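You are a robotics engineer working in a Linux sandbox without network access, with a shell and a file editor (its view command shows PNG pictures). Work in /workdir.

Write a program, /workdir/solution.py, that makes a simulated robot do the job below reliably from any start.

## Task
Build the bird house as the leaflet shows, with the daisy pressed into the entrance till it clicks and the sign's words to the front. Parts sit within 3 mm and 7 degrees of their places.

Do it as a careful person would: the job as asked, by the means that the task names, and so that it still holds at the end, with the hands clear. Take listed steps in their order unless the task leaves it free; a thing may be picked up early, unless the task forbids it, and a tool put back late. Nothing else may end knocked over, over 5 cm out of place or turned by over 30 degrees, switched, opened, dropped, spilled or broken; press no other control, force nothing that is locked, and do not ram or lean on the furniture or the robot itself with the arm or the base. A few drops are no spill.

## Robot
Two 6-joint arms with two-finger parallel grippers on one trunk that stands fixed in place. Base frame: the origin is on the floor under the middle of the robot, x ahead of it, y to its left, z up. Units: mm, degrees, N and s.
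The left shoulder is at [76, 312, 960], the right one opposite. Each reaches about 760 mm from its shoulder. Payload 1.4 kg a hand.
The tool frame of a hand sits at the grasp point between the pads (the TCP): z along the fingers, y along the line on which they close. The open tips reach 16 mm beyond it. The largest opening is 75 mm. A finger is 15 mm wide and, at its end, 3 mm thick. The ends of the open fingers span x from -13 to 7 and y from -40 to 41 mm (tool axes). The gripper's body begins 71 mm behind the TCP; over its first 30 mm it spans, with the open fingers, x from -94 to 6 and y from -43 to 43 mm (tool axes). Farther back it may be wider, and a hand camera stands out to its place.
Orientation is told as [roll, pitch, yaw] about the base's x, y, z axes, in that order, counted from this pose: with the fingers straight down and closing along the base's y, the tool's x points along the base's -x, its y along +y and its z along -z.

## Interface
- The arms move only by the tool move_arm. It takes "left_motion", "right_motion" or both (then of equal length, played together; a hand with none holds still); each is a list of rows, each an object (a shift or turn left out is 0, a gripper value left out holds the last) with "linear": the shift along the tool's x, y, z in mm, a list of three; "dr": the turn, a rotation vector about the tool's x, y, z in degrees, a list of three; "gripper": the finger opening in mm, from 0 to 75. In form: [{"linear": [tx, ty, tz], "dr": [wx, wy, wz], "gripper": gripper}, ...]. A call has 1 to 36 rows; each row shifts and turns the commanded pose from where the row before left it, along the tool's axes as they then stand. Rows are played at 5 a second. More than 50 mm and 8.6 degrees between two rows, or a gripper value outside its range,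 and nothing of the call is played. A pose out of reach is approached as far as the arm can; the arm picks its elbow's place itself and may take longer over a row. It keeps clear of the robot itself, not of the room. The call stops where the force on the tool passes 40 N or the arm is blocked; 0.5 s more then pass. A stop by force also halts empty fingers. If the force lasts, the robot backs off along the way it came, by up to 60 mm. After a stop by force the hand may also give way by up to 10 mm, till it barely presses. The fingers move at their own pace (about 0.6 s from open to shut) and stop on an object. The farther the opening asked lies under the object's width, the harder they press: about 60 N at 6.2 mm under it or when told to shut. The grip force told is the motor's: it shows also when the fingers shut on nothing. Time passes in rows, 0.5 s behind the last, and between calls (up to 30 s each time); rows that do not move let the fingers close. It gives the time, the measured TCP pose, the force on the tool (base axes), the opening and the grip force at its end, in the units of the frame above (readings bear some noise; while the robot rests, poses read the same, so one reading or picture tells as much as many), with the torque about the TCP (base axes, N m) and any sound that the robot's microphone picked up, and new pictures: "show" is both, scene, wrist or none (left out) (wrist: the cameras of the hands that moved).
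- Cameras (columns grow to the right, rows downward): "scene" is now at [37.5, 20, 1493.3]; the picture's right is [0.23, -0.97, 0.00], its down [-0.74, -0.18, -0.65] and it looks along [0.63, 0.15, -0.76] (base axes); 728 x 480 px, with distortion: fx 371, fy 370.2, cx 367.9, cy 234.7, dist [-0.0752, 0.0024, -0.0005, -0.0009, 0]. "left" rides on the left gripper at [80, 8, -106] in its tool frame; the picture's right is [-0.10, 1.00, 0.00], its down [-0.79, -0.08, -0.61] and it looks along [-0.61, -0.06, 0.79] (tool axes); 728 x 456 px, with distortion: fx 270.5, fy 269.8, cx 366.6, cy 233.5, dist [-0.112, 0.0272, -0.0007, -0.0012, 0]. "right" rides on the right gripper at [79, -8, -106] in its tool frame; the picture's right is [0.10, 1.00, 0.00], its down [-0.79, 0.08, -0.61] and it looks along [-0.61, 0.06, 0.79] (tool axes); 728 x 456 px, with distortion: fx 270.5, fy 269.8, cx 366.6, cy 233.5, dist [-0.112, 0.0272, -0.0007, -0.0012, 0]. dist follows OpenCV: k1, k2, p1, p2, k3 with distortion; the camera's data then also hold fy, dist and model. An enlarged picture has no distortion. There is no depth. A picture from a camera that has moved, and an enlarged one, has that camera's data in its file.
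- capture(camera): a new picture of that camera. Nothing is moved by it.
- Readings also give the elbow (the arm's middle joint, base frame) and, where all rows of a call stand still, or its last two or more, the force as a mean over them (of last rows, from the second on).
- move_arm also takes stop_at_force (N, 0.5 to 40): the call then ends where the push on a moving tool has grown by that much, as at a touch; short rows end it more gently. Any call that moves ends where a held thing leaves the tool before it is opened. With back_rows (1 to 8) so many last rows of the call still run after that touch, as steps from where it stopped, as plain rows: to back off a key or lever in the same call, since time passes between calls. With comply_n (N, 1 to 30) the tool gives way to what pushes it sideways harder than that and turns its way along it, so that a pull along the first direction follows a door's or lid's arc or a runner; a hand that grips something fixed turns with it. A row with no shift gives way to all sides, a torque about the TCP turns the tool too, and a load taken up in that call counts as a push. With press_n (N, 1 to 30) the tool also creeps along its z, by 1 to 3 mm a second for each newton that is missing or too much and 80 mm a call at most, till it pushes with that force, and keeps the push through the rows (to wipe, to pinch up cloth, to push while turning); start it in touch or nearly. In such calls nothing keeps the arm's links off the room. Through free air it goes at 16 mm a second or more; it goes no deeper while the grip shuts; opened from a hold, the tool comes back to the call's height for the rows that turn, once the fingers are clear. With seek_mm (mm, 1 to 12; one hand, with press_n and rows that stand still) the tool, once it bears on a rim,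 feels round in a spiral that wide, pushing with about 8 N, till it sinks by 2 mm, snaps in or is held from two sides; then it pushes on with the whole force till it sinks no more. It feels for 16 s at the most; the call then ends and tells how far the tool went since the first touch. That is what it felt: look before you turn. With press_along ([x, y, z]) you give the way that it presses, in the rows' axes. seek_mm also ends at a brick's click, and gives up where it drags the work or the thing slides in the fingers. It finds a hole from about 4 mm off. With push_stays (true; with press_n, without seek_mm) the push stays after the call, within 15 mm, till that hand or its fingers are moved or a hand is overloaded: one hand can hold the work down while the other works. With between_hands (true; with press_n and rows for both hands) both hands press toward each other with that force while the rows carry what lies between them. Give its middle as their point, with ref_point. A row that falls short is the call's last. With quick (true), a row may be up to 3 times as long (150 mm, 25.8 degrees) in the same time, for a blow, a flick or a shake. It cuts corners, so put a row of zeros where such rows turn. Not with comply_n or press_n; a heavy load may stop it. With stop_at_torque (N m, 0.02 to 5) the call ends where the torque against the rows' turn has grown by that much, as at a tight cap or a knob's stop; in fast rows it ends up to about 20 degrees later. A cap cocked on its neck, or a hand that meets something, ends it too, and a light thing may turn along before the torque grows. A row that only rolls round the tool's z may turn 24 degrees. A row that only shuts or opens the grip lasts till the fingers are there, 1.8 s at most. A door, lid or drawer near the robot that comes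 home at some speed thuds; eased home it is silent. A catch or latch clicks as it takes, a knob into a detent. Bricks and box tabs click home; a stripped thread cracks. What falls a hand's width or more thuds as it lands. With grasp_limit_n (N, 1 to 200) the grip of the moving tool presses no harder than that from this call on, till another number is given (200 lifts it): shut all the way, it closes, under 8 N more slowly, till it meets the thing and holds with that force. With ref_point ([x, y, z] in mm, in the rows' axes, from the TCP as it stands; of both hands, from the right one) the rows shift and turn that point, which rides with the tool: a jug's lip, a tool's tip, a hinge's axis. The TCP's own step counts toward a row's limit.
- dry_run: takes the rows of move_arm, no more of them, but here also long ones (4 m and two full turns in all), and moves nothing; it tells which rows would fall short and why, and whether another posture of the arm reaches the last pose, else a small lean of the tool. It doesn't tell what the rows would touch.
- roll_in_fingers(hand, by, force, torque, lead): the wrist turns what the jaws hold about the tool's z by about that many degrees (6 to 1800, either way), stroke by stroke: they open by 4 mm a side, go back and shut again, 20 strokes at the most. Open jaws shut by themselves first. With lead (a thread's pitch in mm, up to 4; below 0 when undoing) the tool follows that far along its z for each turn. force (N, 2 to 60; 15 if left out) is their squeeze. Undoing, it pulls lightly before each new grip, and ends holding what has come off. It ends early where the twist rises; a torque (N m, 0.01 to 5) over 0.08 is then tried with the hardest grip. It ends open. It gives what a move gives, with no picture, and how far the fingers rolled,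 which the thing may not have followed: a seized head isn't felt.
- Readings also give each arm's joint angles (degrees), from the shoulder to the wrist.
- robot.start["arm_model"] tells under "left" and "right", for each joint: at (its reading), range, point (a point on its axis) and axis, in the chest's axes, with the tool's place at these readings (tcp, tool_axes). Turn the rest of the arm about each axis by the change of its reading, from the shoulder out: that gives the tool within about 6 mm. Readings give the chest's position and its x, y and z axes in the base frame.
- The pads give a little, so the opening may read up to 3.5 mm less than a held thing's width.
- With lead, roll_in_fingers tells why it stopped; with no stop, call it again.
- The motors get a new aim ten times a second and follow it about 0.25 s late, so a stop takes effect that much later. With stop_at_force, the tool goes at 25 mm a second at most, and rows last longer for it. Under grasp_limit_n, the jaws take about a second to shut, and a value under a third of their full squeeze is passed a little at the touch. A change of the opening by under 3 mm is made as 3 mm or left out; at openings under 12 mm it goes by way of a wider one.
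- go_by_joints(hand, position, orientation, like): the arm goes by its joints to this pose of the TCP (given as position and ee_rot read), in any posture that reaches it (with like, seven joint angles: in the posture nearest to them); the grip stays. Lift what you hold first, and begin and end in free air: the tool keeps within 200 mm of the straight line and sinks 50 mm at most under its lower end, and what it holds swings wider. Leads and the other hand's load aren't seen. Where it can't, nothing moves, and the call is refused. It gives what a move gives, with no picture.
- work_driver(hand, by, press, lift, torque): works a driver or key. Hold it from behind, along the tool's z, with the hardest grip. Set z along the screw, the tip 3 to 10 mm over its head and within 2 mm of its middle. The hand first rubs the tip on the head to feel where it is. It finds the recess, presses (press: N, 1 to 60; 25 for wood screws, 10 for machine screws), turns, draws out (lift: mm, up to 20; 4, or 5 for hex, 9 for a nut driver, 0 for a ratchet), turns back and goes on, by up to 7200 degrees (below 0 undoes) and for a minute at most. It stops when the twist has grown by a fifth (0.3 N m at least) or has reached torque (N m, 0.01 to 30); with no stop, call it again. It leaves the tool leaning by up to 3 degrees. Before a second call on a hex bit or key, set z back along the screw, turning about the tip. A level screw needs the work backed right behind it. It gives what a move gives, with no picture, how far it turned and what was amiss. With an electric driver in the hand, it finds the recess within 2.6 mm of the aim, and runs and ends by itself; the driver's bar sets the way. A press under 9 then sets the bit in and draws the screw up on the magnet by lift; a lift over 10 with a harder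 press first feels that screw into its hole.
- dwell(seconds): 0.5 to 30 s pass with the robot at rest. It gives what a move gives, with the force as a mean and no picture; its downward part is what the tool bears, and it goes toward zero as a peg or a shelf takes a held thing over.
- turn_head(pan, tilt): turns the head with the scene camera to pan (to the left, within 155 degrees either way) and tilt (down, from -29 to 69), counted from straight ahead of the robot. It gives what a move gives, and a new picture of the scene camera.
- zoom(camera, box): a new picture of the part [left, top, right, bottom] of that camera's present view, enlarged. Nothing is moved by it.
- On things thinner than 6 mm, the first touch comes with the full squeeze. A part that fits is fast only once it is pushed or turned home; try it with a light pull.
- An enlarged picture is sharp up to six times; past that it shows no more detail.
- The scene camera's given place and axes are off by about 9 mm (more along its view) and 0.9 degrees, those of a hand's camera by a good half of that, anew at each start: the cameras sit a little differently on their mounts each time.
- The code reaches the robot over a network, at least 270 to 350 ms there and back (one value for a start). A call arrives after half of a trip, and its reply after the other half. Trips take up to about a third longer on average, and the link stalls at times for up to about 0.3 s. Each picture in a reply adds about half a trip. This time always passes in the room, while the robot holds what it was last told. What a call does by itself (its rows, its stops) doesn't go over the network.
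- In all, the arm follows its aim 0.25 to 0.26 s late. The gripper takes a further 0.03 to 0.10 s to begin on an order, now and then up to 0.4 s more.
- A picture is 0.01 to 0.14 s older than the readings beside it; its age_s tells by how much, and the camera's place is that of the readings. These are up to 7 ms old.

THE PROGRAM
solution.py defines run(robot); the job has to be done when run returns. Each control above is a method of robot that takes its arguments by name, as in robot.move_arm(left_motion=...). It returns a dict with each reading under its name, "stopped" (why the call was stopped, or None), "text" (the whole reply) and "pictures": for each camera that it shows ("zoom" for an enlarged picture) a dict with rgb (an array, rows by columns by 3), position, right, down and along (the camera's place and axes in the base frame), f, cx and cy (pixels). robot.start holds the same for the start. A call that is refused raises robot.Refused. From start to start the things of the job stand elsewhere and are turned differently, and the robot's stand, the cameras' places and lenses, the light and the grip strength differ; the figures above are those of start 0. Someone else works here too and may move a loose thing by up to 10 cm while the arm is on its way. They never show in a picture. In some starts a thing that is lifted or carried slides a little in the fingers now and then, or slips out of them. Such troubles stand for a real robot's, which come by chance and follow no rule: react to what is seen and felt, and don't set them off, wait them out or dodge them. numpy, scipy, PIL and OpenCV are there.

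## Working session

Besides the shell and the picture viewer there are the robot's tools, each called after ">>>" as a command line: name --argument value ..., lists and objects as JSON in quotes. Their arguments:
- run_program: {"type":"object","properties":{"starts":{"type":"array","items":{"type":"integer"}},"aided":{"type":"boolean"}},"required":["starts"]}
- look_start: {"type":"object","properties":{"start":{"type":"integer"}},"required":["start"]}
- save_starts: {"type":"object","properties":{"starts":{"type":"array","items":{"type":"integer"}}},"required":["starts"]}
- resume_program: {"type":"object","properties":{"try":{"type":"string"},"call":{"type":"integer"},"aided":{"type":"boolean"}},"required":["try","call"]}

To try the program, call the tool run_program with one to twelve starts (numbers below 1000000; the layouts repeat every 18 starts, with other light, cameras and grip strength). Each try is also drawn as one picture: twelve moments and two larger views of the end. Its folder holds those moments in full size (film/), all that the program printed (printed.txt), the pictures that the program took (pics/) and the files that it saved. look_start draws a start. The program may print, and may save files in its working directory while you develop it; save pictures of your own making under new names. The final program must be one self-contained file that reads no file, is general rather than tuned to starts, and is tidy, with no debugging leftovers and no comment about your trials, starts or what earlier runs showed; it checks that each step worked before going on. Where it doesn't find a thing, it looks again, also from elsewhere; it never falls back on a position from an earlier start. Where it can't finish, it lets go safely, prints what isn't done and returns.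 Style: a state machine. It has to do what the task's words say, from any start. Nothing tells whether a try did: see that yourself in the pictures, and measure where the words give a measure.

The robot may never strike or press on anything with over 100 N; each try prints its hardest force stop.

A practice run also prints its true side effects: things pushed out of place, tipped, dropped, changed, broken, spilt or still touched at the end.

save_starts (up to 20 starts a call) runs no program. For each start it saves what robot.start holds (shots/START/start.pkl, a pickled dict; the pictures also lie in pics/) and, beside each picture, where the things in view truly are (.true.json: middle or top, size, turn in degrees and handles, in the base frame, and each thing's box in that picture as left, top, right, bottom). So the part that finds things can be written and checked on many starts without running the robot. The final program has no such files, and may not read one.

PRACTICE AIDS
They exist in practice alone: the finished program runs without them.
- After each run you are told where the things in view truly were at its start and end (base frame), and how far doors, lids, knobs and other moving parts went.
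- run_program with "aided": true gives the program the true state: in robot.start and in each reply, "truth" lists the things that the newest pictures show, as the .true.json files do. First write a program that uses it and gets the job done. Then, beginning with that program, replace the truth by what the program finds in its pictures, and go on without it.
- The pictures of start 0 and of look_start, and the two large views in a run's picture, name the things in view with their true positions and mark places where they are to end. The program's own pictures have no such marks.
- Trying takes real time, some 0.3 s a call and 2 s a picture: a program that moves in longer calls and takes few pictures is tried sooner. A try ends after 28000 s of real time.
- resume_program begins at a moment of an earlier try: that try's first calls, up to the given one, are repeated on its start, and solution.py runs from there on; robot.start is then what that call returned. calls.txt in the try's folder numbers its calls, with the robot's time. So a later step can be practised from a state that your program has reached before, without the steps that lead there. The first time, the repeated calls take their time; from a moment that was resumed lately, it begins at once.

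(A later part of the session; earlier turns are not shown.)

```bash
cd /workdir && cat src/c_parts.py src/d_arm.py
```

```text
# ---------------------------------------------------------------- the kit
# Each part has x to its right and y to its back, and its origin where it bears on what carries it.

def mirrored(half):
    """A whole outline from its right half, which is listed from the bottom up."""
    return list(half) + [(-x, z) for x, z in half[::-1] if x]


def peg(width, thick, length, taper=0.8):
    return slab(mirrored([(width / 2 - taper, -length), (width / 2, 2.5 - length), (width / 2, 0)]), thick)


def on_faces(outline, thick):
    return [mark(outline, side * thick / 2, UPRIGHT) for side in (-1, 1)]


POST_HOLES = [(42, 64), (-42, 64), (42, -20), (-42, -20)]
PLATE = Shape([block(200, 160, -16, 0)],
              [mark(rectangle(13, 13, x, y), 0) for x, y in POST_HOLES]
              + [mark(rectangle(41, 5, x, -68), 0) for x in (-60, 60)] + [mark(rectangle(9, 5, -73.5, -46), 0)]
              + [mark(oval(24, 13, x, y, 20), 0) for x, y in ((2, -38), (-2, -54), (2, -70))])

POST_SIDE = np.array([(10, -10, 0), (10, -2.6, 0), (5.7, -2.6, 0), (5.7, 2.6, 0), (10, 2.6, 0)])
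POST = Shape([Prism(np.concatenate([apply(turn(Z * 90 * k), POST_SIDE)[:, :2] for k in range(4)]), 0, 100),
              peg(12, 12, 11)], (), 2.5)
WALL = Shape([slab(mirrored([(34, 0), (35.5, 3), (35.5, 97), (34, 100)]), 4)], (), 2.5)
GABLE_OUTLINE = mirrored([(34, 0), (35.5, 3), (35.5, 119), (0, 154)])
GABLE = Shape([slab(GABLE_OUTLINE, 4)], (), 2.5)
ENTRANCE_HEIGHT = 84
ENTRANCE = Shape([slab(GABLE_OUTLINE, 4)],
                 [rim for size in (25, 28, 39) for rim in on_faces(oval(size, size, 0, ENTRANCE_HEIGHT), 4)], 2.5)
PICKET = np.array(mirrored([(5, 0), (5, 33), (0, 40)]))
FENCE = Shape([slab(PICKET + (x, 0), 5) for x in (-24, -8, 8, 24)]
              + [block(64, 4, low, low + 7) for low in (0, 20)] + [peg(40, 4, 11)], (), 1.5)
SIGN = Shape([peg(8, 4, 11.5), block(15, 11, 0, 4), block(12, 4, 4, 46), slab(oval(48, 32, 0, 60), 6)], (), 1.5)
BIRD = Shape([Prism(oval(4, 4, corners=16), -11.5, -10), Prism(oval(6, 6, corners=16), -10, 0),
              Prism(oval(12, 12, corners=16), 0, 3.6, fillet=0.3), slab(oval(30, 22, 0, 13.9), 14, fillet=2),
              slab(oval(14, 14, 11.4, 26.7), 12, fillet=1.2),
              slab([(17.5, 24.1), (25.5, 26.5), (17.5, 29.3)], 4, fillet=0.3),
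              slab([(-12.4, 12.9), (-7.4, 20.1), (-23.2, 31.3), (-28.3, 24.1)], 6, fillet=0.8)],
             on_faces(oval(2.4, 2.4, 12.9, 28.6, 8), 12), 1.2)
PETAL = oval(16, 12.4, 19.3, 0, 16)
DAISY = Shape([Prism(ring(24, 17), -9, 0), Prism(ring(30, 17), 0, 15)]
              + [Prism(PETAL, 0, 3, turn(Z * 45 * k)) for k in range(8)], (), 1.5)
ROOF_SLOPE = [(0, 0), (66, -66), (69.5, -62.5), (3.5, 3.5)]
ROOF = Shape([slab(ROOF_SLOPE, 122), slab([(-x, z) for x, z in ROOF_SLOPE[::-1]], 122), block(14, 122, 2, 26),
              block(12, 78, -17.5, -4)], [mark(rectangle(6.4, 6.4), 26)])

BOARD = Shape([block(280, 300, -6, 0)], (), 6)
TABLE_TOP, BOARD_TOP, PLATE_TOP = 750.0, 756.0, 766.0

# Colours, as the two contrasts of View.tones less those of the table.
LAWN, BROWN, GREEN, WHITE = (0.47, 0.17), (-0.39, 0.32), (0.2, 0.14), (0.03, -0.09)
PINK, BLUE, YELLOW = (-0.3, 0.0), (0.6, -0.5), (-0.22, 0.8)


@dataclasses.dataclass(eq=False)
class Grasp:
    """The hand's pose in a part's frame, and the part's width between the fingers; low ones touch the table."""
    hand: np.ndarray
    width: float
    tilt: float = 0.0
    cost: float = 0.0
    low: bool = False


def grasps(point, closing, width, depth=6.0, cost=0.0, turns=(0, 180), tilts=range(-120, 121, 10)):
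    """Ways for the hand to hold a point of a part, at many tilts; closing is the heading of the closing line."""
    return [Grasp(tool_pose(point, closing - 90 + flip, tilt) @ shift(0, 0, -depth), width, tilt, cost)
            for flip in turns for tilt in tilts]


def tip_grasps(point, width, thick, cost, turns=(0, 180)):
    """Ways to hold a part across its width with the fingers' corners alone, as it lies on one of its faces."""
    found = []
    for flip, side, slant in itertools.product(turns, (-1, 1), range(-50, 51, 10)):
        tilt, down = side * (90 - slant), apply(turn(Z * (flip - 90)), side * X)
        hand = tool_pose(point, flip - 90, tilt) @ shift(side * 3.5 * np.sign(slant), 0, -13.5)
        lowest = ((apply(hand, [(-6, 0, 16), (6, 0, 16)]) - point) @ down).max()
        found.append(Grasp(shift(down * (thick / 2 - 1.7 - lowest)) @ hand, width, tilt, cost, True))
    return found


def ranked(holds, tilt, leeway=30):
    """The grasps, with a cost for straying from a tilt, best first."""
    return sorted((dataclasses.replace(g, cost=g.cost + (abs(g.tilt - tilt) / leeway) ** 1.5) for g in holds),
                  key=lambda g: g.cost)


def hull(*solids):
    return Shape(solids, (), 9)


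def lying(height, middle, sides=(90, -90)):
    """A part's poses on its faces, about the point of the table under its middle."""
    return [shift(0, 0, height) @ turn(X * side) @ shift(0, 0, -middle) for side in sides]


class Kind:
    """A kind of part.

    shape, solid: its look and its rough solid; patch: the part of it that has the colour. twins: in how many turns about its z it is the same.
    rests: its poses on a flat top. mouth: its points that first meet its place, sink mm before it is home.
    slack: how far these may be off in x and y. wobble: how far it may sit off its place (mm and degrees).
    tilt: the hand's tilt that suits it best.
    """

    def __init__(self, name, shape, solid, colour, twins, rests, mouth, sink, slack, wobble, holds, tilt=25,
                 patch=None, rolls=False):
        self.rolls = rolls
        self.name, self.shape, self.solid, self.colour, self.rests = name, shape, solid, colour, rests
        self.mouth, self.sink, self.slack, self.wobble = np.array(mouth, float), sink, np.array(slack), wobble
        self.twins = [turn(Z * 360 * k / twins) for k in range(twins)]
        self.grasps = ranked(holds, tilt)
        self.balls = np.c_[solid.points, np.zeros(len(solid.points))]
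        self.patch = solid if patch is None else hull(*shape.solids[patch])


PEG_WOBBLE, PANEL_WOBBLE = (0.5, 0.5, 0.5, 1, 1, 3), (0.8, 0.6, 0.5, 1, 0.8, 1)
PANEL_MOUTH = [(-34, 0, 0), (34, 0, 0)]
GABLE_SOLID = hull(slab(mirrored([(35.5, 0), (35.5, 119), (0, 154)]), 4))


def gable_grasps(turns):
    return (grasps((0, 0, 126), 90, 4, turns=turns) + grasps((0, 0, 112), 90, 4, 6, 0.2, turns)
            + grasps((0, 0, 112), 0, 71, 9, 1.5, turns) + tip_grasps((0, 0, 112), 71, 4, 4, turns))


A_POST = Kind("post", POST, hull(block(20, 20, 0, 100), block(12, 12, -11, 0)), WHITE, 4,
              lying(10, 50, (90,)) + [shift(0, 0, 11)], [(0, 0, -11)], 11, (0.5, 0.5), PEG_WOBBLE,
              grasps((0, 0, 80), 90, 20, 3, turns=(0,)) + grasps((0, 0, 80), 90, 20, 11, 2, (0,)))
A_WALL = Kind("side wall", WALL, hull(block(71, 4, 0, 100)), GREEN, 2,
              lying(2, 50, (90,)), PANEL_MOUTH, 100, (1.3, 0.45), PANEL_WOBBLE,
              grasps((0, 0, 82), 90, 4, turns=(0,)) + grasps((0, 0, 89), 90, 4, 6, 0.4, (0,))
              + grasps((-12, 0, 87), 90, 4, 6, 0.8) + tip_grasps((0, 0, 85), 71, 4, 4, (0,)))
A_GABLE = Kind("plain gable", GABLE, GABLE_SOLID, GREEN, 2,
               lying(2, 70, (90,)), PANEL_MOUTH, 100, (1.3, 0.45), PANEL_WOBBLE, gable_grasps((0,)))
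AN_ENTRANCE = Kind("entrance gable", ENTRANCE, GABLE_SOLID, GREEN, 1,
                   lying(2, 70), PANEL_MOUTH, 100, (1.3, 0.45), PANEL_WOBBLE, gable_grasps((0, 180)))
A_DAISY = Kind("daisy", DAISY, hull(Prism(oval(24, 24, corners=8), -9, 0), Prism(oval(55, 55, corners=12), 0, 2),
                                    Prism(oval(30, 30, corners=24), 0, 15)), YELLOW, 8,
               [shift(0, 0, 9), shift(0, 0, 15) @ turn(X * 180)], [(0, 0, -9)], 9, (0.5, 0.5), PEG_WOBBLE,
               [g for closing in (0, 15, 30) for g in grasps((0, 0, 9.7), closing, 30, 12, turns=(0,))], 0,
               slice(1, 2), True)
A_SIGN = Kind("sign", SIGN, hull(block(8, 4, -11.5, 0), block(15, 11, 0, 4), block(12, 4, 4, 46),
                                 slab(oval(48, 32, 0, 60, 12), 6)), PINK, 1,
              lying(4.3, 35), [(0, 0, -11.5)], 11.5, (0.7, 0.4), PEG_WOBBLE,
              grasps((0, 0, 60), 90, 6, 6, 1) + grasps((0, 0, 60), 0, 48, 5) + tip_grasps((0, 0, 60), 48, 6, 4),
              patch=slice(3, 4))
A_FENCE = Kind("fence", FENCE, hull(block(64, 5, 0, 27), block(58, 5, 27, 40), block(40, 4, -11, 0)), WHITE, 2,
               lying(2.5, 15, (90,)), [(-19, 0, -11), (19, 0, -11)], 11, (0.7, 0.4), (0.5, 0.5, 0.5, 2, 0.5, 1),
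               grasps((0, 0, 24), 90, 5, 6, 0.5, (0,)) + grasps((0, 0, 23.5), 0, 64, 7, 0, (0,), range(-60, 61, 5))
               + [g for x in (12, 22) for g in grasps((x, 0, 26), 90, 5, 8, 0.5 + x / 40)]
               + tip_grasps((0, 0, 23.5), 64, 5, 4, (0,)))
A_ROOF = Kind("roof", ROOF, hull(*ROOF.solids), WHITE, 2,
              [shift(0, 0, 66)], [(0, -39, -17.5), (0, 39, -17.5)], 17.5, (2.0, 0.7), (1, 1, 1, 1.5, 2, 1.5),
              grasps((0, 0, 13), 0, 14, 11, turns=(0,)))
A_BIRD = Kind("bird", BIRD, hull(block(6, 6, -11, 0), block(12, 12, 0, 4), slab(oval(30, 21, 0, 14, 8), 14),
                                 block(14, 12, 20, 34, 12), block(53, 6, 22, 30, -1)), BLUE, 1,
              [shift(0, 0, 11.5)] + lying(7, 14), [(0, 0, -11.5)], 11.5, (0.5, 0.5), (0.5, 0.5, 0.5, 2, 2, 4),
              grasps((0, 0, 15), 90, 14, 8) + grasps((-1.2, 0, 25.5), 0, 53, 7, 1.0)
              + tip_grasps((-1.2, 0, 25.5), 53, 14, 2), patch=slice(3, 7), rolls=True)

STEADYING = ranked(grasps((0, 0, 131), 90, 4), 70, 15)

# The leaflet's steps: each part, its place on the plate, and the earlier steps whose parts guide it there.
Step = collections.namedtuple("Step", "kind slot guides")
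STEPS = [Step(A_POST, shift(x, y, 0), ()) for x, y in POST_HOLES] + [
    Step(A_WALL, standing(42, 22, 0, 90), (2, 0)), Step(A_WALL, standing(-42, 22, 0, 90), (3, 1)),
    Step(A_GABLE, shift(0, 64, 0), (1, 0)), Step(AN_ENTRANCE, shift(0, -20, 0), (3, 2)),
    Step(A_DAISY, shift(0, -22, ENTRANCE_HEIGHT) @ UPRIGHT, (7,)), Step(A_SIGN, shift(-73.5, -46, 0), ()),
    Step(A_FENCE, shift(-60, -68, 0), ()), Step(A_FENCE, shift(60, -68, 0), ()),
    Step(A_ROOF, shift(0, 22, 154), (7, 6)), Step(A_BIRD, shift(0, 22, 180), (12,))]

# The holders on the two boards: the part that each carries, its place, its hole's width and depth, and its height.
HOLDERS = {"left": [(A_POST, (x, -110, 12), (13, 13, 12)) for x in (105, 35, -35, -105)]
           + [(A_WALL, (x, -20, 0), (73, 5, 20)) for x in (65, -65)]
           + [(A_GABLE, (-65, 90, 0), (73, 5, 20)), (AN_ENTRANCE, (65, 90, 0), (73, 5, 20))],
           "right": [(A_SIGN, (95, -30, 12), (9, 5, 12)), (A_BIRD, (100, 85, 12), (6.4, 6.4, 12))]
           + [(A_FENCE, (x, -110, 12), (41, 5, 12)) for x in (-85, 15)]}


def holder(place, size):
    (x, y, _), (w, d, h) = place, size
    return Shape([block(w + 12, d + 12, 0, h, x, y)],
                 [mark(rectangle(w, d, x, y), h), mark(rectangle(w + 12.2, d + 12.2, x, y), 0.1)], 1.5)


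def board(holders):
    shapes = [holder(place, size) for _, place, size in holders]
    return Shape(BOARD.solids + [shape.solids[0] for shape in shapes], sum((shape.marks for shape in shapes), []), 5)


BOARDS = {side: board(holders) for side, holders in HOLDERS.items()}


# ---------------------------------------------------------------- arms

JOINTS = [0, 1, 3, 4, 5, 6]
STIFFNESS = np.array([80, 80, 80, 15, 10, 10])  # N m per radian
FINEST = 5.0  # pixels per mm, beyond which no picture is enlarged
STAND_CORNER = np.array([142, 423, 894])
WRIST_BALLS = np.array([(-44, 0, -120, 50), (-44, 0, -160, 55)])


def placed(balls, poses):
    """Balls (x, y, z, radius) at each of several poses."""
    poses = np.array(poses).reshape(-1, 4, 4)
    centres = balls[:, :3] @ poses[:, :3, :3].swapaxes(1, 2) + poses[:, None, :3, 3]
    return np.concatenate([centres, np.broadcast_to(balls[:, 3:], centres.shape[:2] + (1,))], 2)


def with_forearm(balls, tools, points):
    """A hand's balls and those of its forearm, for tool poses and the joints' points that go with them."""
    share = np.linspace(0, 1, 5)[:, None]
    forearm = points[:, 2:3] * (1 - share) + points[:, 3:4] * share
    return np.concatenate([placed(balls, tools), np.concatenate([forearm, np.full((len(tools), 5, 1), 52)], 2)], 1)


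class Chain:
    """The joints of one arm."""

    def __init__(self, model, chest):
        self.rest = np.array(model["at"])[JOINTS]
        self.range = np.array(model["range"])[JOINTS]
        self.points = np.array(model["point"])[JOINTS] + chest
        self.axes = unit(np.array(model["axis"])[JOINTS])
        self.tool = frame(Rotation.from_matrix(np.array(model["tool_axes"]).T).as_matrix(), model["tcp"] + chest)
        self.skews = np.array([np.cross(np.eye(3), axis) for axis in self.axes])
        self.squares = self.skews @ self.skews

    def forward(self, joints):
        """Tool poses, and the joints' points and axes, for rows of joint angles."""
        angles = np.radians(joints - self.rest)[..., None, None]
        turns = np.eye(3) + np.sin(angles) * self.skews + (1 - np.cos(angles)) * self.squares
        links = np.tile(np.eye(4), (len(joints), 6, 1, 1))
        links[..., :3, :3] = turns
        links[..., :3, 3] = self.points - np.einsum("njab,jb->nja", turns, self.points)
        for k in range(1, 6):
            links[:, k] = links[:, k - 1] @ links[:, k]
        points = np.einsum("njab,jb->nja", links[..., :3, :3], self.points) + links[..., :3, 3]
        return links[:, 5] @ self.tool, points, np.einsum("njab,jb->nja", links[..., :3, :3], self.axes)

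    def solve(self, poses):
        """Joint angles for tool poses, and how far each misses its pose."""
        poses = np.array(poses).reshape(-1, 4, 4)
        side = self.axes[0, 2]
        away = poses[:, :3, 3] - self.points[0]
        heading = np.degrees(np.arctan2(away[:, 1], away[:, 0]))
        twist = wrap(np.degrees(np.arctan2(-poses[:, 0, 1], poses[:, 1, 1])) - heading)
        joints = np.tile([0.0, 50.0, 75.0, 35.0, 90.0, 0.0], (len(poses), 1))
        joints[:, 0], joints[:, 5] = side * heading, -side * twist
        for _ in range(16):
            tools, points, axes = self.forward(joints)
            miss = np.c_[poses[:, :3, 3] - tools[:, :3, 3],
                         200 * Rotation.from_matrix(poses[:, :3, :3] @ tools[:, :3, :3].swapaxes(1, 2)).as_rotvec()]
            if norm(miss).max() < 0.05:
                break
            slopes = np.concatenate([np.cross(axes, tools[:, None, :3, 3] - points), 200 * axes], 2)
            step = np.degrees(np.linalg.solve(slopes @ slopes.swapaxes(1, 2) + 40 * np.eye(6),
                                              slopes @ miss[..., None]))[..., 0]
            joints += step * np.minimum(1, 25 / (np.abs(step).max(1, keepdims=True) + 1e-9))
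        return joints, norm(miss)

    def room(self, joints):
        """What is left to the ends of the joints' ways, to the stretched arm and to the robot's own stand."""
        balls = with_forearm(WRIST_BALLS, *self.forward(joints)[:2])
        to_stand = norm((np.abs(balls[..., :3]) - STAND_CORNER).clip(0)) - balls[..., 3] - 13
        return np.c_[joints - self.range[:, 0], self.range[:, 1] - joints, (joints[:, 2] - 15) / 2, to_stand].min(1)


SIDEWAYS = frame(np.array([Y, Z, X]).T)
FINGER_FACE = np.array([(0.6, 14.7), (2.55, 14.7), (7.7, -12.7), (22.15, -46.5), (0.6, -46.5)])
FINGER_MARKS = {side: Shape([], [mark(FINGER_FACE * (side, 1), 6.0, SIDEWAYS)], 1.0) for side in (-1, 1)}
FINGER_PROFILE = np.array([(-0.7, 17), (3.5, 17), (9, -12), (24.5, -47), (26, -62), (1, -62)])
FINGER_BLADE = np.array([(7, 17), (-7, 17), (-52, -33), (-88, -55), (-88, -62), (7, -62)])
FINGERS = {side: Shape([Prism(FINGER_PROFILE * (side, 1), -6, 7, SIDEWAYS), slab(FINGER_BLADE, 4, 1.5 * side)], (), 50)
           for side in (-1, 1)}
PALM = Shape([block(102, 90, -90, -59, -43)], (), 50)


def finger_rim(points):
    return (points[:, 2] > -45) & ((np.abs(points[:, 1]) > 1) | (points[:, 2] > 14.6))


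class Arm:
    """One arm with its hand and camera. It learns where the hand truly is from what that camera sees.

    The unknowns are six joint offsets, six joint gains, a shift of the shoulder and a shift and turn of the tool.
    """

    SPREAD = np.r_[1.3, 1, 1, 3, 3, 3, [0.5] * 6, 12, 12, 4, [2.5] * 3, [0.4] * 3]
    NOISE = np.r_[[0.9] * 3, [0.18] * 3]

    def __init__(self, link, name):
        start = link.robot.start
        self.link, self.name, self.side = link, name, 1 if name == "left" else -1
        self.chain = Chain(start["arm_model"][name], np.array(start["chest position"]))
        self.shoulder = self.chain.points[0]
        self.lens = View(start["pictures"][name])
        self.mount = inv(self.read) @ self.lens.pose
        self.errors, self.covariance = np.zeros(len(self.SPREAD)), np.diag(self.SPREAD ** 2)
        self.aim = self.read

    def reading(self, key):
        return self.link.latest[f"{self.name}_{key}"]

    @property
    def read(self):
        angles = Rotation.from_euler("xyz", self.reading("ee_rot"), degrees=True)
        return frame(angles.as_matrix(), self.reading("position")) @ DOWN

    @property
    def joints(self):
        return np.array(self.reading("joint angles"))[JOINTS]

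    @property
    def gap(self):
        return self.reading("finger_gap")

    @property
    def force(self):
        return np.array(self.reading("force"))

    @property
    def pose(self):
        return self.model(self.read, self.joints, self.errors)

    @property
    def lag(self):
        """Where the aim lies, seen from the hand."""
        return inv(self.read) @ self.aim

    def bent(self, joints, errors):
        return joints + errors[:6] + errors[6:12] * (joints - (0, 40, 70, 50, 90, 0)) / 50

    def model(self, read, joints, errors):
        plain, true = self.chain.forward(np.array([joints, self.bent(joints, errors)]))[0]
        return shift(errors[12:15]) @ true @ inv(plain) @ read @ nudge(errors[15:])

    def forward(self, joints):
        """True tool poses, and the joints' points and axes, for rows of joint readings."""
        tools, points, axes = self.chain.forward(self.bent(joints, self.errors))
        return shift(self.errors[12:15]) @ tools @ nudge(self.errors[15:]), points + self.errors[12:15], axes

    def solve(self, goals):
        """Joint readings for true poses, and for each the room that the arm has left there."""
        joints, miss = self.chain.solve(shift(-self.errors[12:15]) @ np.array(goals) @ inv(nudge(self.errors[15:])))
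        joints = 2 * joints - self.bent(joints, self.errors)
        return joints, np.where(miss < 1, self.chain.room(joints), -20 - miss)

    def reads_for(self, goals):
        """The readings at which the hand is truly at the goals."""
        joints = self.solve(goals)[0]
        return [read @ inv(self.model(read, q, self.errors)) @ goal
                for goal, q, read in zip(goals, joints, self.chain.forward(joints)[0])]

    def strain(self, force, point=None):
        """The lead of the aim at which the soft joints exert a force (through a point) and no twist."""
        joints = self.joints
        tools, points, axes = self.forward(joints[None])
        levers = ((tools[0, :3, 3] if point is None else point) - points[0]) / 1000
        bend = np.degrees(np.cross(axes[0], levers) @ force / STIFFNESS)
        here, there = self.chain.forward(np.array([joints, joints + bend]))[0]
        return inv(here) @ there

    def learn(self, pose):
        """Takes in that the hand has been seen at this pose."""
        read, joints = self.read, self.joints
        for _ in range(2):
            guess = self.model(read, joints, self.errors)
            slopes = np.array([offset(guess, self.model(read, joints, self.errors + step)) / 0.1
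                               for step in np.eye(len(self.errors)) * 0.1]).T
            spread = slopes @ self.covariance @ slopes.T + np.diag(2 * self.NOISE ** 2)
            gain = self.covariance @ slopes.T @ np.linalg.inv(spread)
            self.errors = self.errors + gain @ offset(guess, pose)
            self.covariance = self.covariance - gain @ slopes @ self.covariance
        self.covariance += np.diag((0.02 * self.SPREAD) ** 2)

    def cover(self, pose=np.eye(4)):
        """What of the hand may hide things from its camera."""
        return [(FINGERS[s], pose @ shift(0, s * self.gap / 2, 0)) for s in (-1, 1)] + [(PALM, pose)]

    def sees(self, pose, points):
        """Which points lie in the camera's view while the hand is at a pose."""
        return self.lens.inside(self.lens.pixels(apply(inv(pose @ self.mount), points)), 14)

    def picture(self, points=None, margin=12):
        """A picture, placed in the tool's frame; enlarged so that it holds the points (in that frame) if given."""
        if points is None:
            view = self.link.capture(self.name)
        else:
            view = self.link.enlarge(self.name, self.lens, apply(inv(self.mount), points), margin)
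        view.pose = self.mount
        return view

    def calibrate(self):
        """Finds where the camera sits on the hand, from the outline of the fingers at two openings."""
        items, given = [], self.mount
        for opening in (20, 75):
            self.grip(opening)
            view = self.picture([(6, y, z) for y in (-45, 45) for z in (16, -30)])
            items += [(view, FINGER_MARKS[s], lambda v, at=shift(0, s * self.gap / 2, 0):
                       given @ inv(nudge(v)) @ inv(given) @ at, (), finger_rim) for s in (-1, 1)]
        fit = Fit(items, [5, 5, 8, 0.4, 0.4, 0.4])
        fit.search(grid((11, 0.6), (11, 0.6), (18, 1.5), None, None, None), 2.4).refine((12, 8, 5, 3, 2, 2))
        if fit.support > 0.5:
            self.mount = given @ nudge(fit.value)
        return fit.support > 0.5

    def rows(self, reads, speed):
        """Rows that take the aim through poses, starting and ending gently."""
        poses = [self.aim] + list(reads)
        lengths = [max(norm(d[:3]) / speed, norm(d[3:]) / min(7.5, speed / 3.5), 1e-6)
                   for d in map(offset, poses[:-1], poses[1:])]
        counts = np.maximum(1, np.ceil(lengths)).astype(int)
        steps = []
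        for k, count in enumerate(counts):
            marks = list(np.arange(1, count + 1) / count)
            if k == 0 and lengths[k] > 0.9:
                marks.insert(0, 0.35 / count)
            if k == len(counts) - 1 and lengths[k] > 0.9:
                marks.insert(-1, 1 - 0.3 / count)
            steps += [between(poses[k], poses[k + 1], share) for share in marks]
        return steps

    def motion(self, steps):
        return [{"linear": d[:3].tolist(), "dr": d[3:].tolist()} for d in map(offset, [self.aim] + steps, steps)]

    def play(self, steps, opening=None, **options):
        """Takes the aim through these poses, one to a row where it can. Tells whether nothing stopped it."""
        steps = [between(a, b, (k + 1) / count) for a, b in zip([self.aim] + steps, steps)
                 for count in [1 + int(max(norm(offset(a, b).reshape(2, 3)) / (48, 8.3)))] for k in range(count)]
        for first in range(0, len(steps), 36):
            part = steps[first:first + 36]
            rows = self.motion(part)
            if opening is not None:
                rows[0]["gripper"] = float(opening)
            reply = self.link.call("move_arm", **{f"{self.name}_motion": rows}, **options)
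            cut = reply["stopped"] is not None or "out of reach" in reply["text"]
            self.aim = self.read if cut else part[-1]
            if cut:
                return False
        return True

    def grip(self, opening, **options):
        self.play([self.aim], opening, **options)

    def go(self, *goals, speed=30, lag=np.eye(4), **options):
        """Moves through true poses, allowing for a lag."""
        return self.play(self.rows([read @ lag for read in self.reads_for(goals)], speed), **options)

    def settle(self, goal, within=1.0):
        """Corrects the aim until the hand is at the goal."""
        wanted = self.reads_for([goal])[0]
        for _ in range(5):
            miss = offset(self.read, wanted)
            if norm(miss[:3]) < within and norm(miss[3:]) < within:
                return
            self.play(self.rows([self.aim @ nudge(miss * (1.0 if norm(miss[:3]) > 3 else 0.75))], 10))


class Link:
    """The line to the robot; it keeps the latest readings."""

    def __init__(self, robot):
        self.robot, self.latest = robot, dict(robot.start)

    def call(self, control, **arguments):
        try:
            reply = getattr(self.robot, control)(**arguments)
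        except self.robot.Refused as refusal:
            raise Trouble(f"the robot refused a call ({refusal})") from refusal
        if "left_position" in reply:
            self.latest = reply
        return reply

    def capture(self, camera):
        return View(self.call("capture", camera=camera)["pictures"][camera])

    def enlarge(self, camera, lens, points, margin):
        """An enlarged picture that holds the points, which are given in the camera's axes."""
        pixels = lens.pixels(points)
        size = np.array([lens.width, lens.height])
        low, high = (pixels.min(0) - margin).clip(0, size), (pixels.max(0) + margin).clip(0, size)
        finest = lens.focal[0] / max(np.median(points[:, 2]), 100) / FINEST
        half = size * max(((high - low) / size).max(), 1 / 6, finest) / 2
        if half[0] > 0.42 * size[0]:
            return self.capture(camera)
        middle = ((low + high) / 2).clip(half, size - half)
        box = [int(round(v)) for v in (*(middle - half), *(middle + half))]
        return View(self.call("zoom", camera=camera, box=box)["pictures"]["zoom"])
```

```bash
cd /workdir && cat src/e_plan.py src/f_scene.py
```

```text
# ---------------------------------------------------------------- planning clear moves

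def finger_balls():
    """Small balls (x, y, z, radius) over both faces of the finger that closes from +y."""
    rows = []
    for z in (16, 12, 7, 1, -6, -14, -23, -33, -45, -57):
        back = np.interp(z, (-55, -33, 16), (-88, -52, -6))
        thick = np.interp(z, (-60, -46, -12, 16), (24, 22, 7.7, 2.5))
        margin = np.interp(z, (-50, 16), (3, 1))
        for x in np.linspace(back, 6, 3 + int((6 - back) / 14)):
            rows += [(x, 0, z, 1), (x, thick, z, margin)]
    return np.array(rows)


FINGER_BALLS = finger_balls()
BODY_BALLS = np.array([(x, y, z, 11) for x in np.linspace(-87, -1, 6) for y in np.linspace(-36, 36, 5)
                       for z in (-68, -94)]
                      + [*WRIST_BALLS, (90, 0, -118, 28), (60, 0, -122, 16), (30, 0, -125, 16)])
TABLE = hull(block(2000, 2400, 700, TABLE_TOP, 800)), np.eye(4)
STAND = hull(block(*2 * STAND_CORNER[:2], 600, STAND_CORNER[2])), np.eye(4)
SURROUNDINGS = [TABLE, STAND]
# The leaflet on its stand, the nail lamp and the plants, from the middle between the two boards.
CUSHION = np.sign(oval(2, 2, corners=16)) * np.abs(oval(2, 2, corners=16)) ** 0.5
SCENERY = hull(Prism([(190, TABLE_TOP), (420, TABLE_TOP), (300, 1040)], -220, 230, UPRIGHT),
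               Prism(CUSHION * (93, 106) + (146, -578), TABLE_TOP, 795),
               Prism(CUSHION * (83, 90) + (148, -578), 795, 843),
               block(400, 900, TABLE_TOP, 1050, 540, -700))


def hand_balls(opening):
    finger = FINGER_BALLS + (0, opening / 2, 0, 0)
    return np.concatenate([finger, finger * (1, -1, 1, 1), BODY_BALLS])


def arm_balls(arm, joints, balls):
    """The hand's balls and those of the forearm, for rows of joint readings."""
    return with_forearm(balls, *arm.forward(np.reshape(joints, (-1, 6)))[:2])


class Room:
    """What stands in the way: shapes at their poses, and the balls of the other arm."""

    FAR = 36.0

    def __init__(self, things, balls=None):
        self.solids, self.balls = [(solid, inv(pose)) for shape, pose in things for solid in shape.solids], balls

    def gap(self, balls):
        """For each row of balls the least distance to anything."""
        flat = balls.reshape(-1, 4)
        gap = np.full(len(flat), self.FAR)
        reach = flat[:, 3:] + self.FAR
        for solid, back in self.solids:
            p = apply(solid.back @ back, flat[:, :3])
            near = (p + reach > (*solid.outline.min(0), solid.low)) & (p - reach < (*solid.outline.max(0), solid.high))
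            near = np.flatnonzero(near.all(1))
            if len(near):
                gap[near] = np.minimum(gap[near], solid.depth(apply(back, flat[near, :3])) - flat[near, 3])
        if self.balls is not None:
            for ball in self.balls:
                gap = np.minimum(gap, norm(flat[:, :3] - ball[:3]) - flat[:, 3] - ball[3])
        return gap.reshape(balls.shape[:-1]).min(-1)


def route(arm, goal, room, balls, margin=14.0):
    """True poses that lead the hand clear to the goal, by way of raised postures where needed; or None."""
    (end,), (slack,) = arm.solve([goal])
    ends = np.array([arm.joints, end])
    end_gaps, end_places = room.gap(arm_balls(arm, ends, balls)), arm.forward(ends)[0][:, :3, 3]
    if slack < 0 or end_gaps[1] < -4:
        return None
    legs = {}

    def leg(a, b):
        if (a, b) not in legs:
            steps = int(np.abs(np.subtract(a, b) * (3, 3, 2, 1.5, 1.5, 1)).max() / 7) + 2
            joints = np.linspace(a, b, steps)
            away = norm(arm.forward(joints)[0][:, None, :3, 3] - end_places)
            needed = np.minimum(margin, (end_gaps - 1.5 + 0.15 * away).min(1))
            legs[a, b] = joints[1:] if (room.gap(arm_balls(arm, joints, balls)) >= needed).all() else None
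        return legs[a, b]

    def climbs(joints):
        """Chains of postures that lead up from one, straight at first or not, each with its cost."""
        (lifted,), (room_left,) = arm.solve(shift(0, 0, 50) @ arm.forward(joints[None])[0])
        for cost, chain in [(0, [joints]), (12, [joints, lifted])][:1 + (room_left > 2)]:
            yield cost, list(map(tuple, chain))
            for lift, fold in itertools.product((4, 9, 15, 24, 35), (0, 18)):
                raised = chain[-1] + (0, -lift - fold, fold, lift, 0, 0)
                yield cost + lift + fold, list(map(tuple, chain + [raised.clip(*(arm.chain.range + (5, -5)).T)]))

    for _, stations in sorted((a + b, up + down[::-1]) for (a, up), (b, down) in itertools.product(*map(climbs, ends))):
        pairs = list(zip(stations, stations[1:]))
        if all(leg(*pair) is not None for pair in sorted(pairs, key=lambda pair: norm(np.subtract(*pair)))):
            return [pose for pair in pairs for pose in arm.forward(leg(*pair))[0]][:-1] + [goal]
    return None


Way = collections.namedtuple("Way", "cost part back")
Plan = collections.namedtuple("Plan", "cost arm grasp pick place goal")
PICK_PLAY, PLACE_PLAY, RISE, HOVER = 14, 8, 35, 18


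def opening_for(grasp, play):
    return min(75, grasp.width + play)


def backs(hand, length=45.0):
    """The shifts by which an open hand may leave a part: along its fingers, more upward, or straight up."""
    return [unit(up * Z - hand[:3, 2]) * length for up in (0, 1.5, 50)]


@functools.cache
def usable_grasps(arm, kind):
    """The grasps at which the open hand is clear of the part itself, and its camera sees the mouth and beyond."""
    own = Room([(kind.solid, np.eye(4))])
    return [g for g in kind.grasps if own.gap(placed(hand_balls(opening_for(g, PICK_PLAY)), g.hand))[0] > 0
            and arm.sees(g.hand, kind.mouth).all() and arm.sees(g.hand, kind.mouth - 20 * Z).any()]


def ways(arm, kind, chosen, pose, out, room, play, twins=None):
    """For each chosen grasp that works with the part at this pose, its best Way. The shift out frees the part."""
    options = [(grasp, pose @ twin) for grasp in chosen for twin in twins or kind.twins
               if (pose @ twin @ grasp.hand)[2, 2] < 0.4]
    if not options:
        return {}
    hands = np.array([part @ grasp.hand for grasp, part in options])
    joints, slack = arm.solve(hands)
    clear = (slack > 3) & (room.gap(arm_balls(arm, joints, BODY_BALLS)) > 0.5)
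    options, hands = list(itertools.compress(options, clear)), hands[clear]
    if not options:
        return {}
    stations = np.array([[hand, shift(out / 2) @ hand, shift(out) @ hand]
                         + [shift(back * share) @ hand for back in backs(hand) for share in (0.3, 0.6, 1)]
                         for hand in hands])
    joints, slack = arm.solve(stations.reshape(-1, 4, 4))
    found = {}
    for (grasp, part), hand, joints, slack in zip(options, hands, joints.reshape(-1, 12, 6), slack.reshape(-1, 12)):
        if slack[:3].min() < 3:
            continue
        balls = arm_balls(arm, joints, hand_balls(opening_for(grasp, play)))
        gap = np.minimum(room.gap(balls), Room([STAND]).gap(balls) - 9)
        gap[3:][Room([(kind.solid, part)]).gap(balls[3:]) <= 0] = 0
        for n, back in enumerate(backs(hand)):
            used = [0, 1, 2, 3 + 3 * n, 4 + 3 * n, 5 + 3 * n]
            if slack[used].min() > 3 and gap[used].min() > 0.5:
                cost = 8 / slack[used].min() + 4 / (1 + gap[used].min()) + 0.3 * abs(n - (grasp.width > 66))
                if grasp not in found or cost < found[grasp].cost:
                    found[grasp] = Way(cost, part, back)
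    return found


def pick_ways(arm, part, chosen, room):
    """The ways in which the arm can take a part; of a part that it holds, the one in which it has it."""
    if part.held:
        return {arm.present_grasp(): Way(0, None, None)} if arm.part is part else {}
    return ways(arm, part.kind, chosen, part.pose, part.out, room, PICK_PLAY)


def place_ways(arm, kind, chosen, goal, room, play=PLACE_PLAY):
    return ways(arm, kind, chosen, goal.pose, goal.out, room, play)


def best_plan(arm, picks, places, goal):
    return min((Plan(grasp.cost + picks[grasp].cost + places[grasp].cost + goal.cost, arm, grasp, picks[grasp],
                     places[grasp], goal) for grasp in picks if grasp in places), key=cost_of, default=None)


def cost_of(option):
    return np.inf if option is None else option.cost


def direct_plan(arms, part, goal, room):
    """The best way to take a part to its goal with one grasp; or None."""
    best = None
    for arm in arms:
        usable = usable_grasps(arm, part.kind)
        for first in range(0, 1 if part.held else len(usable), 16):
            if cost_of(best) < usable[first].cost + goal.cost + 1:
                break
            picks = pick_ways(arm, part, usable[first:first + 16], room)
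            best = min(best, best_plan(arm, picks, place_ways(arm, part.kind, picks, goal, room), goal), key=cost_of)
    return best


def detour_plan(arms, part, goal, stops, room):
    """The first leg of a way to the goal on which the part is put down and taken anew, once or twice; or None."""
    def at(place, play):
        return {arm: place_ways(arm, part.kind, usable_grasps(arm, part.kind), place, room, play) for arm in arms}

    def leg(picks, places, end):
        return min((best_plan(arm, picks[arm], places[arm], end) for arm in arms), key=cost_of)

    picks = {arm: pick_ways(arm, part, usable_grasps(arm, part.kind), room) for arm in arms}
    at_goal = at(goal, PLACE_PLAY)
    if not any(picks.values()) or not any(at_goal.values()):
        return None
    at_stops = [at(stop, PICK_PLAY) for stop in stops]
    firsts = [leg(picks, {arm: place_ways(arm, part.kind, picks[arm], stop, room) for arm in arms}
                  if part.held else found, stop) for stop, found in zip(stops, at_stops)]
    onward = [cost_of(leg(found, at_goal, goal)) for found in at_stops]
    totals = np.add(list(map(cost_of, firsts)), onward)
    if not np.isfinite(totals).any():
        totals = np.array([first.cost + min([cost_of(leg(found, other, stop)) + cost for stop, other, cost
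                                             in zip(stops, at_stops, onward) if cost < np.inf], default=np.inf)
                           if first else np.inf for first, found in zip(firsts, at_stops)])
    return firsts[totals.argmin()]._replace(cost=totals.min()) if np.isfinite(totals).any() else None


# ---------------------------------------------------------------- what stands where

MAP_STEP, MAP_LEVEL = 3.0, 753.0
MAP_CORNER = np.array([130.0, -720.0])
MAP = np.stack(np.meshgrid(np.arange(MAP_CORNER[0], 860, MAP_STEP), np.arange(MAP_CORNER[1], 720, MAP_STEP),
                           [MAP_LEVEL]), -1)[:, :, 0]
BASES = {"plate": PLATE, **BOARDS}
SURE = 0.47


def nearest_twin(kind, pose, wanted):
    return min((pose @ twin for twin in kind.twins), key=lambda twin: norm(rotvec(inv(twin) @ wanted)))


def seated(kind, slot, seat):
    middle = shift(kind.shape.middle)
    miss = offset(nearest_twin(kind, slot, seat) @ middle, seat @ middle)
    return norm(miss[:3]) < 2.7 and norm(miss[3:] * (1, 1, kind is not A_DAISY)) < 6.3


class Chart:
    """A view laid flat on the table, in which things are looked for by their colour and size."""

    def __init__(self, view):
        self.eye = view.pose[:3, 3]
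        points = apply(inv(view.pose), MAP)
        pixels = view.pixels(points)
        self.shown = view.inside(pixels) & (points[..., 2] > 0.5 * norm(points))
        self.tones = np.log(view.sample(view.soft(0.8), pixels)) @ TONES
        tones = self.tones[self.shown]
        self.table = np.median(tones[tones[:, 0] >= np.median(tones[:, 0])], 0)

    def likeness(self, colour):
        away = norm(self.tones[..., 1:] - self.table[1:] - colour) / (0.04 + 0.4 * norm(colour))
        return np.float32(np.exp(-away ** 2) * self.shown)

    def changes(self, other):
        return np.float32(np.clip(norm(cv2.GaussianBlur(self.tones - other.tones, (0, 0), 0.8)) / 0.05 - 1, 0, 1))

    def outlines(self, shape, pose):
        """The chart's polygons that a shape covers."""
        found = []
        for solid in shape.solids:
            rays = apply(pose, solid.edges()[:, 0]) - self.eye
            flat = self.eye[:2] + rays[:, :2] * ((MAP_LEVEL - self.eye[2]) / np.minimum(rays[:, 2:], -20))
            found.append(cv2.convexHull(np.float32((flat - MAP_CORNER) / MAP_STEP))[:, 0])
        return found

    def mask(self, things, size=MAP.shape[:2], corner=0):
        mask = np.zeros(size, np.float32)
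        for shape, pose in things:
            for outline in self.outlines(shape, pose):
                cv2.fillConvexPoly(mask, np.int32((outline - corner) * 16), 1.0, shift=4)
        return mask

    def likely(self, likeness, shape, poses, places=4):
        """Shifts each pose to where its shape covers most of the likeness. Gives the best ones, place by place."""
        found = []
        for pose in poses:
            points = np.concatenate(self.outlines(shape, pose))
            corner = np.floor(points.min(0)) - 5
            stamp = self.mask([(shape, pose)], np.int32(points.max(0) - corner + 6)[::-1], corner)
            rim = cv2.dilate(stamp, np.ones((7, 7))) - stamp
            scores = cv2.filter2D(likeness, -1, stamp / stamp.sum() - 0.7 * rim / rim.sum(), anchor=(0, 0),
                                  borderType=cv2.BORDER_CONSTANT)
            scale = MAP_STEP * (self.eye[2] - apply(pose, shape.middle)[2]) / (self.eye[2] - MAP_LEVEL)
            for _ in range(places):
                _, score, _, cell = cv2.minMaxLoc(scores)
                cv2.circle(scores, cell, 15, -1.0, -1)
                found.append((score, shift(*(cell - corner) * scale, 0) @ pose))
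        groups = []
        for score, pose in sorted(found, key=lambda pair: -pair[0]):
            near = [g for g in groups if norm(apply(g[0], shape.middle) - apply(pose, shape.middle)) < 40]
            if near:
                near[0].append(pose)
            elif score > 0.08 and len(groups) < places:
                groups.append([pose])
        return groups


class Part:
    """A part of the kit. Once built in, it has a step of the leaflet and a seat on the plate.

    A loose one has a pose, if that is known, and the shift out that frees it; last is where it was last seen.
    """

    def __init__(self, kind):
        self.kind, self.pose, self.step, self.seat = kind, None, None, None
        self.out, self.held, self.last = Z * RISE, False, None

    def lose(self, last):
        self.pose, self.step, self.out, self.held, self.last = None, None, Z * RISE, False, last


class Place:
    """Where a part can be put: a slot on a base, with the step of the leaflet that this does, if any."""

    def __init__(self, scene, base, slot, sink, step=None, guides=(), cost=0.0):
        self.base, self.slot, self.sink, self.step, self.guides, self.cost = base, slot, sink, step, guides, cost
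        self.pose = scene.bases[base] @ slot
        self.out = self.pose[:3, 2] * (sink + HOVER) if sink else Z * RISE


class Scene:
    """The plate, the boards and the parts, as the head's camera shows them."""

    def __init__(self, link):
        self.link, self.bases, self.parts = link, {}, [Part(step.kind) for step in STEPS]
        self.mounting, self.pans, self.view, self.chart = np.eye(4), [0, 18, -18], None, None

    @property
    def middle(self):
        return (self.bases["left"][:3, 3] + self.bases["right"][:3, 3]) / 2

    @property
    def scenery(self):
        return SCENERY, shift(*self.middle[:2], 0)

    def built(self, step):
        return next((part for part in self.parts if part.step == step), None)

    def pose_of(self, part, plate=None):
        return part.pose if part.step is None else (self.bases["plate"] if plate is None else plate) @ part.seat

    def standing(self, *but):
        return [part for part in self.parts if part not in but and not part.held and self.pose_of(part) is not None]

    def cover(self, *but, plate=None):
        """What may hide things from a camera."""
        return ([(part.kind.shape, self.pose_of(part, plate)) for part in self.standing(*but)]
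                + [(BASES[name], plate if name == "plate" and plate is not None else pose)
                   for name, pose in self.bases.items() if name not in but])

    def obstacles(self, *but):
        return (SURROUNDINGS + [self.scenery]
                + [(BASES[name], pose) for name, pose in self.bases.items() if name not in but]
                + [(part.kind.solid, self.pose_of(part)) for part in self.standing(*but)])

    def house(self, *but):
        """The built-in parts as one shape on the plate."""
        return Shape([solid.moved(part.seat) for part in self.standing(*but) if part.step is not None
                      for solid in part.kind.shape.solids])

    def nearest_base(self, point):
        return min(self.bases, key=lambda name: BASES[name].distance(self.bases[name], [point])[0])

    def ground(self, point):
        """The height of the plate, board or table under a point."""
        return max([TABLE_TOP] + [pose[2, 3] for name, pose in self.bases.items()
                                  if BASES[name].solids[0].holds(apply(inv(pose), [point])[:, :2])[0]])

    def grounded(self, kind, pose, eye):
        """The pose, shifted along the line of sight till the part rests on what is under it."""
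        points = apply(pose, kind.shape.points)
        lowest = points[:, 2].min()
        foot = points[points[:, 2] < lowest + 1].mean(0)
        return shift((eye - foot) * (self.ground(foot) - lowest) / (eye - foot)[2]) @ pose

    def close_view(self, shape, pose, margin=10):
        view = self.link.enlarge("scene", self.view, apply(inv(self.view.pose) @ pose, shape.points), margin)
        view.pose = self.view.pose
        return view

    def survey(self):
        """Brings all places up to date; the arms have to be out of the way."""
        first, before = not self.bases, self.chart
        self.view = View(self.link.call("turn_head", pan=self.pans[0], tilt=52)["pictures"]["scene"])
        self.view.pose = self.view.pose @ self.mounting
        self.find_bases(Chart(self.view), 8.0 if first else 0.3)
        if first:
            self.level()
        self.chart = Chart(self.view)
        changes = None if before is None else self.chart.changes(before)
        for part in self.standing():
            if part.step is None and changes is not None:
                mask = self.chart.mask([(part.kind.solid, part.pose)])
                if (changes * mask).sum() > 0.1 * mask.sum():
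                    self.confirm(part)
        self.find_in_holders()
        for part in self.missing():
            self.find_in_slot(part) or self.hunt(part, self.chart, changes, self.close_view)
        self.inspect(changes)

    def missing(self):
        return [part for part in self.parts if self.pose_of(part) is None and not part.held]

    def inspect(self, changes):
        """Makes sure that the built-in parts are in their seats; one that shows elsewhere is loose again."""
        built = [part for part in self.standing() if part.step is not None]
        view = built and self.close_view(self.house(), self.bases["plate"], 12)
        for part in built:
            pose, step = self.pose_of(part), part.step
            seen = locate([view], part.kind.shape, pose, np.array(part.kind.wobble) * 2, None, self.cover(part), pose)
            if seen.support < 0.4 and seen.shown > 20:
                part.lose(pose)
                if not (self.find_in_slot(part) or self.hunt(part, self.chart, changes, self.close_view)):
                    part.step = step

    def find_bases(self, chart, height_spread):
        spread, bases = (8, 8, height_spread, height_spread / 6, height_spread / 6, 5), dict(self.bases)
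        for name, shape in BASES.items():
            cover = [(part.kind.shape, self.pose_of(part)) for part in self.standing()] + [STAND]
            for guesses in self.base_guesses(chart, name, bases):
                view = self.close_view(shape, guesses[0], 20) if name == "plate" else self.view
                best = locate([view], shape, guesses, spread, across(view, guesses, 12, 1.5, 6, 1.5), cover)
                if best.support > SURE:
                    bases[name] = standing(*best.pose[:2, 3], guesses[0][2, 3], yaw_of(best.pose))
                    break
            else:
                self.pans.append(self.pans.pop(0))
                raise Trouble(f"the {name if name == 'plate' else name + ' board'} is not to be seen")
        self.bases = bases

    @staticmethod
    def base_guesses(chart, name, bases):
        if name in bases:
            yield [bases[name]]
        if name == "plate":
            poses = [standing(450, 0, PLATE_TOP, yaw) for yaw in range(0, 180, 6)]
            for group in chart.likely(chart.likeness(LAWN), PLATE, poses, 2):
                yield [group[0], group[0] @ turn(Z * 180)]
        else:
            side = 1 if name == "left" else -1
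            likeness = chart.likeness(BROWN) * np.float32(side * (MAP[..., 1] - bases["plate"][1, 3]) > 0)
            poses = [standing(450, 300 * side, BOARD_TOP, yaw) for yaw in range(-120, -59, 3)]
            for group in chart.likely(likeness, BOARD, poses, 2):
                yield group[:1]

    def level(self):
        """Corrects the camera's height and lean, so that the plate and the boards lie on the table."""
        names = list(self.bases)
        views = [self.close_view(BASES[name], self.bases[name]) for name in names]

        def tilted(v):
            return about(self.middle, nudge(np.r_[0, 0, v[:3], 0]))

        def moved(v, k):
            return self.bases[names[k]] @ standing(v[3 + 3 * k], v[4 + 3 * k], 0, v[5 + 3 * k])

        items = [(view, BASES[name], lambda v, k=k: tilted(v) @ moved(v, k), [STAND])
                 for k, name in enumerate(names) for view in (self.view, views[k])]
        fit = Fit(items[::2], [10, 1, 1] + [10, 10, 2] * 3).refine((10, 7, 5, 3))
        fit.items = Fit(items, fit.spread).items
        fit.refine((5, 3, 2, 2))
        pose = inv(tilted(fit.value)) @ self.view.pose
        self.bases = {name: moved(fit.value, k) for k, name in enumerate(names)}
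        self.mounting, self.view.pose = self.mounting @ inv(self.view.pose) @ pose, pose

    def sight(self, part, view, guesses, lean=0.5):
        return locate([view], part.kind.shape, guesses, (5, 5, lean + 0.5, lean, lean, 8),
                      across(view, guesses, 7, 1, 9, 3), self.cover(part))

    def confirm(self, part):
        seen = self.sight(part, self.close_view(part.kind.shape, part.pose), part.pose)
        if seen.support > SURE:
            part.pose = seen.pose
        else:
            part.lose(part.pose)

    def home(self):
        """Where the plate is best built on: between the boards, facing the robot, within easy reach of both arms."""
        x, y, _ = self.middle
        return standing(np.clip(420, x - 85, x + 80), np.clip(30, y - 28, y + 28), PLATE_TOP, -90)

    def astray(self):
        """How far the plate is from home, in multiples of what does not matter."""
        return np.abs(offset(self.home(), self.bases["plate"]) / (12, 12, 9, 9, 9, 6)).max()

    def way_home(self):
        """The plate's poses on its way home; it makes wide turns midway between the boards."""
        plate, home, (x, y, _) = self.bases["plate"], self.home(), self.middle
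        swing, path = wrap(yaw_of(home) - yaw_of(plate)), [plate]

        def slide(place):
            way = (place - path[-1][:3, 3]) * (1, 1, 0)
            path.extend([shift(way * share) @ path[-1] for share in np.linspace(0, 1, 1 + round(norm(way) / 12))[1:]])

        if abs(swing) > 30:
            slide(np.array([np.clip(home[0, 3], x - 50, x + 40), y, 0]))
        path += [path[-1] @ turn(Z * swing * share) for share in np.linspace(0, 1, 1 + round(abs(swing) / 5))[1:]]
        slide(home[:3, 3])
        return path

    def open_steps(self):
        return [step for step in range(len(STEPS)) if self.built(step) is None]

    def slot(self, step):
        kind, slot, guides = STEPS[step]
        return Place(self, "plate", slot, kind.sink, step, guides)

    def holders(self, kind, *but):
        """The places in those of a kind's holders that hold no part."""
        places = [Place(self, side, shift(place), size[2] if kind.sink > 50 else kind.sink)
                  for side in BOARDS for other, place, size in HOLDERS[side] if other is kind]
        return [place for place in places if self.vacant(place, *but)]

    def vacant(self, place, *but):
        return all(norm((place.pose - self.pose_of(part))[:3, 3]) > 10 for part in self.standing(*but))

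    def sockets(self, part, goal):
        """Where a part can be stood up on its way to its goal: holders, and the open slots of its kind."""
        kind = part.kind
        slots = [self.slot(step) for step in self.open_steps() if STEPS[step].kind is kind]
        slots = [slot for slot in slots if kind is A_BIRD or not slot.guides and slot.step != goal.step]
        return [Place(self, place.base, place.slot @ turn(Z * yaw), place.sink, None, place.guides, 2)
                for place in self.holders(kind, part) + slots if self.vacant(place, part)
                for yaw in range(0, 360 // len(kind.twins), 45 if kind is A_BIRD else 180)]

    def rests(self, part):
        """Where a part can be laid down on the boards, well clear of everything."""
        kind, places = part.kind, []
        for side, rest, yaw in itertools.product(BOARDS, kind.rests, range(0, 360, 45)):
            if kind in (A_POST, A_BIRD) and rest[2, 2] > 0.9:
                continue
            slots = [standing(x, y, 0, yaw) @ rest for x in range(-105, 106, 35) for y in range(-105, 106, 35)]
            poses = self.bases[side] @ np.array(slots)
            balls = placed(kind.balls, poses)
            inside = (np.abs(placed(kind.balls, slots)[..., :2]) < (135, 145)).all((1, 2))
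            balls[..., 2] = BOARD_TOP + 10
            gaps = Room([(shape, pose) for shape, pose in self.obstacles(part) if shape is not BOARDS[side]]
                        + [(hull(*BOARDS[side].solids[1:]), self.bases[side])]).gap(balls) * inside
            merit = np.minimum(gaps, 20) - 0.03 * norm(poses[:, :2, 3] - self.bases["plate"][:2, 3])
            if gaps[merit.argmax()] > 8:
                places.append(Place(self, side, slots[merit.argmax()], 0, cost=4))
        return places

    def find_in_holders(self):
        guessed = []
        for part in self.missing():
            for place in self.holders(part.kind)[:1]:
                part.pose = place.pose
                guessed.append(part)
        for part in guessed:
            guesses = [part.pose @ turn(Z * yaw) for yaw in ((0, 90, 180, 270) if part.kind is A_BIRD else (0,))]
            best = self.sight(part, self.close_view(part.kind.shape, part.pose), guesses)
            part.pose = best.pose if best.support > SURE else None

    def find_in_slot(self, part):
        """Looks for a part in the open slot at which it was last seen. Tells whether it is there, seated or not."""
        kind = part.kind
        for place in map(self.slot, self.open_steps() if part.last is not None else ()):
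            if STEPS[place.step].kind is kind and norm((place.pose - part.last)[:3, 3]) < 25:
                guesses = [place.pose @ nudge((0, 0, height, x, y, 0)) for height in {0, min(kind.sink, 11), kind.sink}
                           for x, y in grid((12, 12), (12, 12))]
                view = self.close_view(kind.shape, place.pose, 14)
                seen = locate([view], kind.shape, place.pose, np.array(kind.wobble) * 2, None, self.cover(part))
                if seen.support < 0.6:
                    seen = self.sight(part, view, guesses, 6)
                if seen.support > SURE:
                    self.settle(part, place, inv(self.bases["plate"]) @ seen.pose)
                    return True
        return False

    def settle(self, part, place, seat):
        """Notes where a part stands on the base of a place: built in, if that is how it sits."""
        part.pose, part.out = self.bases[place.base] @ seat, place.out
        if place.step is not None and seated(part.kind, place.slot, seat):
            part.step, part.seat = place.step, seat

    def hunt(self, part, chart, changes, close_view):
        """Looks for a part everywhere, in all the ways in which it can lie. Tells whether it is found."""
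        kind = part.kind
        side = "left" if any(holder[0] is kind for holder in HOLDERS["left"]) else "right"
        near = self.bases[side][:2, 3] if part.last is None else part.last[:2, 3]
        poses = [standing(*near, MAP_LEVEL, yaw) @ rest for rest in kind.rests
                 for yaw in range(0, 360 // len(kind.twins) if abs(rest[2, 2]) > 0.9 else 360, 15)]
        free = 1 - chart.mask([(p.kind.solid, self.pose_of(p)) for p in self.standing()] + [self.scenery])
        free *= np.abs(MAP[..., 1] - self.middle[1]) < 580
        likeness = chart.likeness(kind.colour) * free
        for likeness in ([] if changes is None else [(likeness + 0.3 * free) * changes]) + [likeness]:
            for group in chart.likely(likeness, kind.patch, poses):
                guesses = [self.grounded(kind, pose, chart.eye) for pose in group[:48]]
                view = close_view(kind.shape, guesses[0], 14)
                best = self.sight(part, view, guesses, 0.3)
                best = better(self.sight(part, view, self.grounded(kind, best.pose, chart.eye), 0.3),
                              self.sight(part, view, guesses, 4))
                if best.support > SURE:
                    part.pose = best.pose
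                    return True
        return False
```

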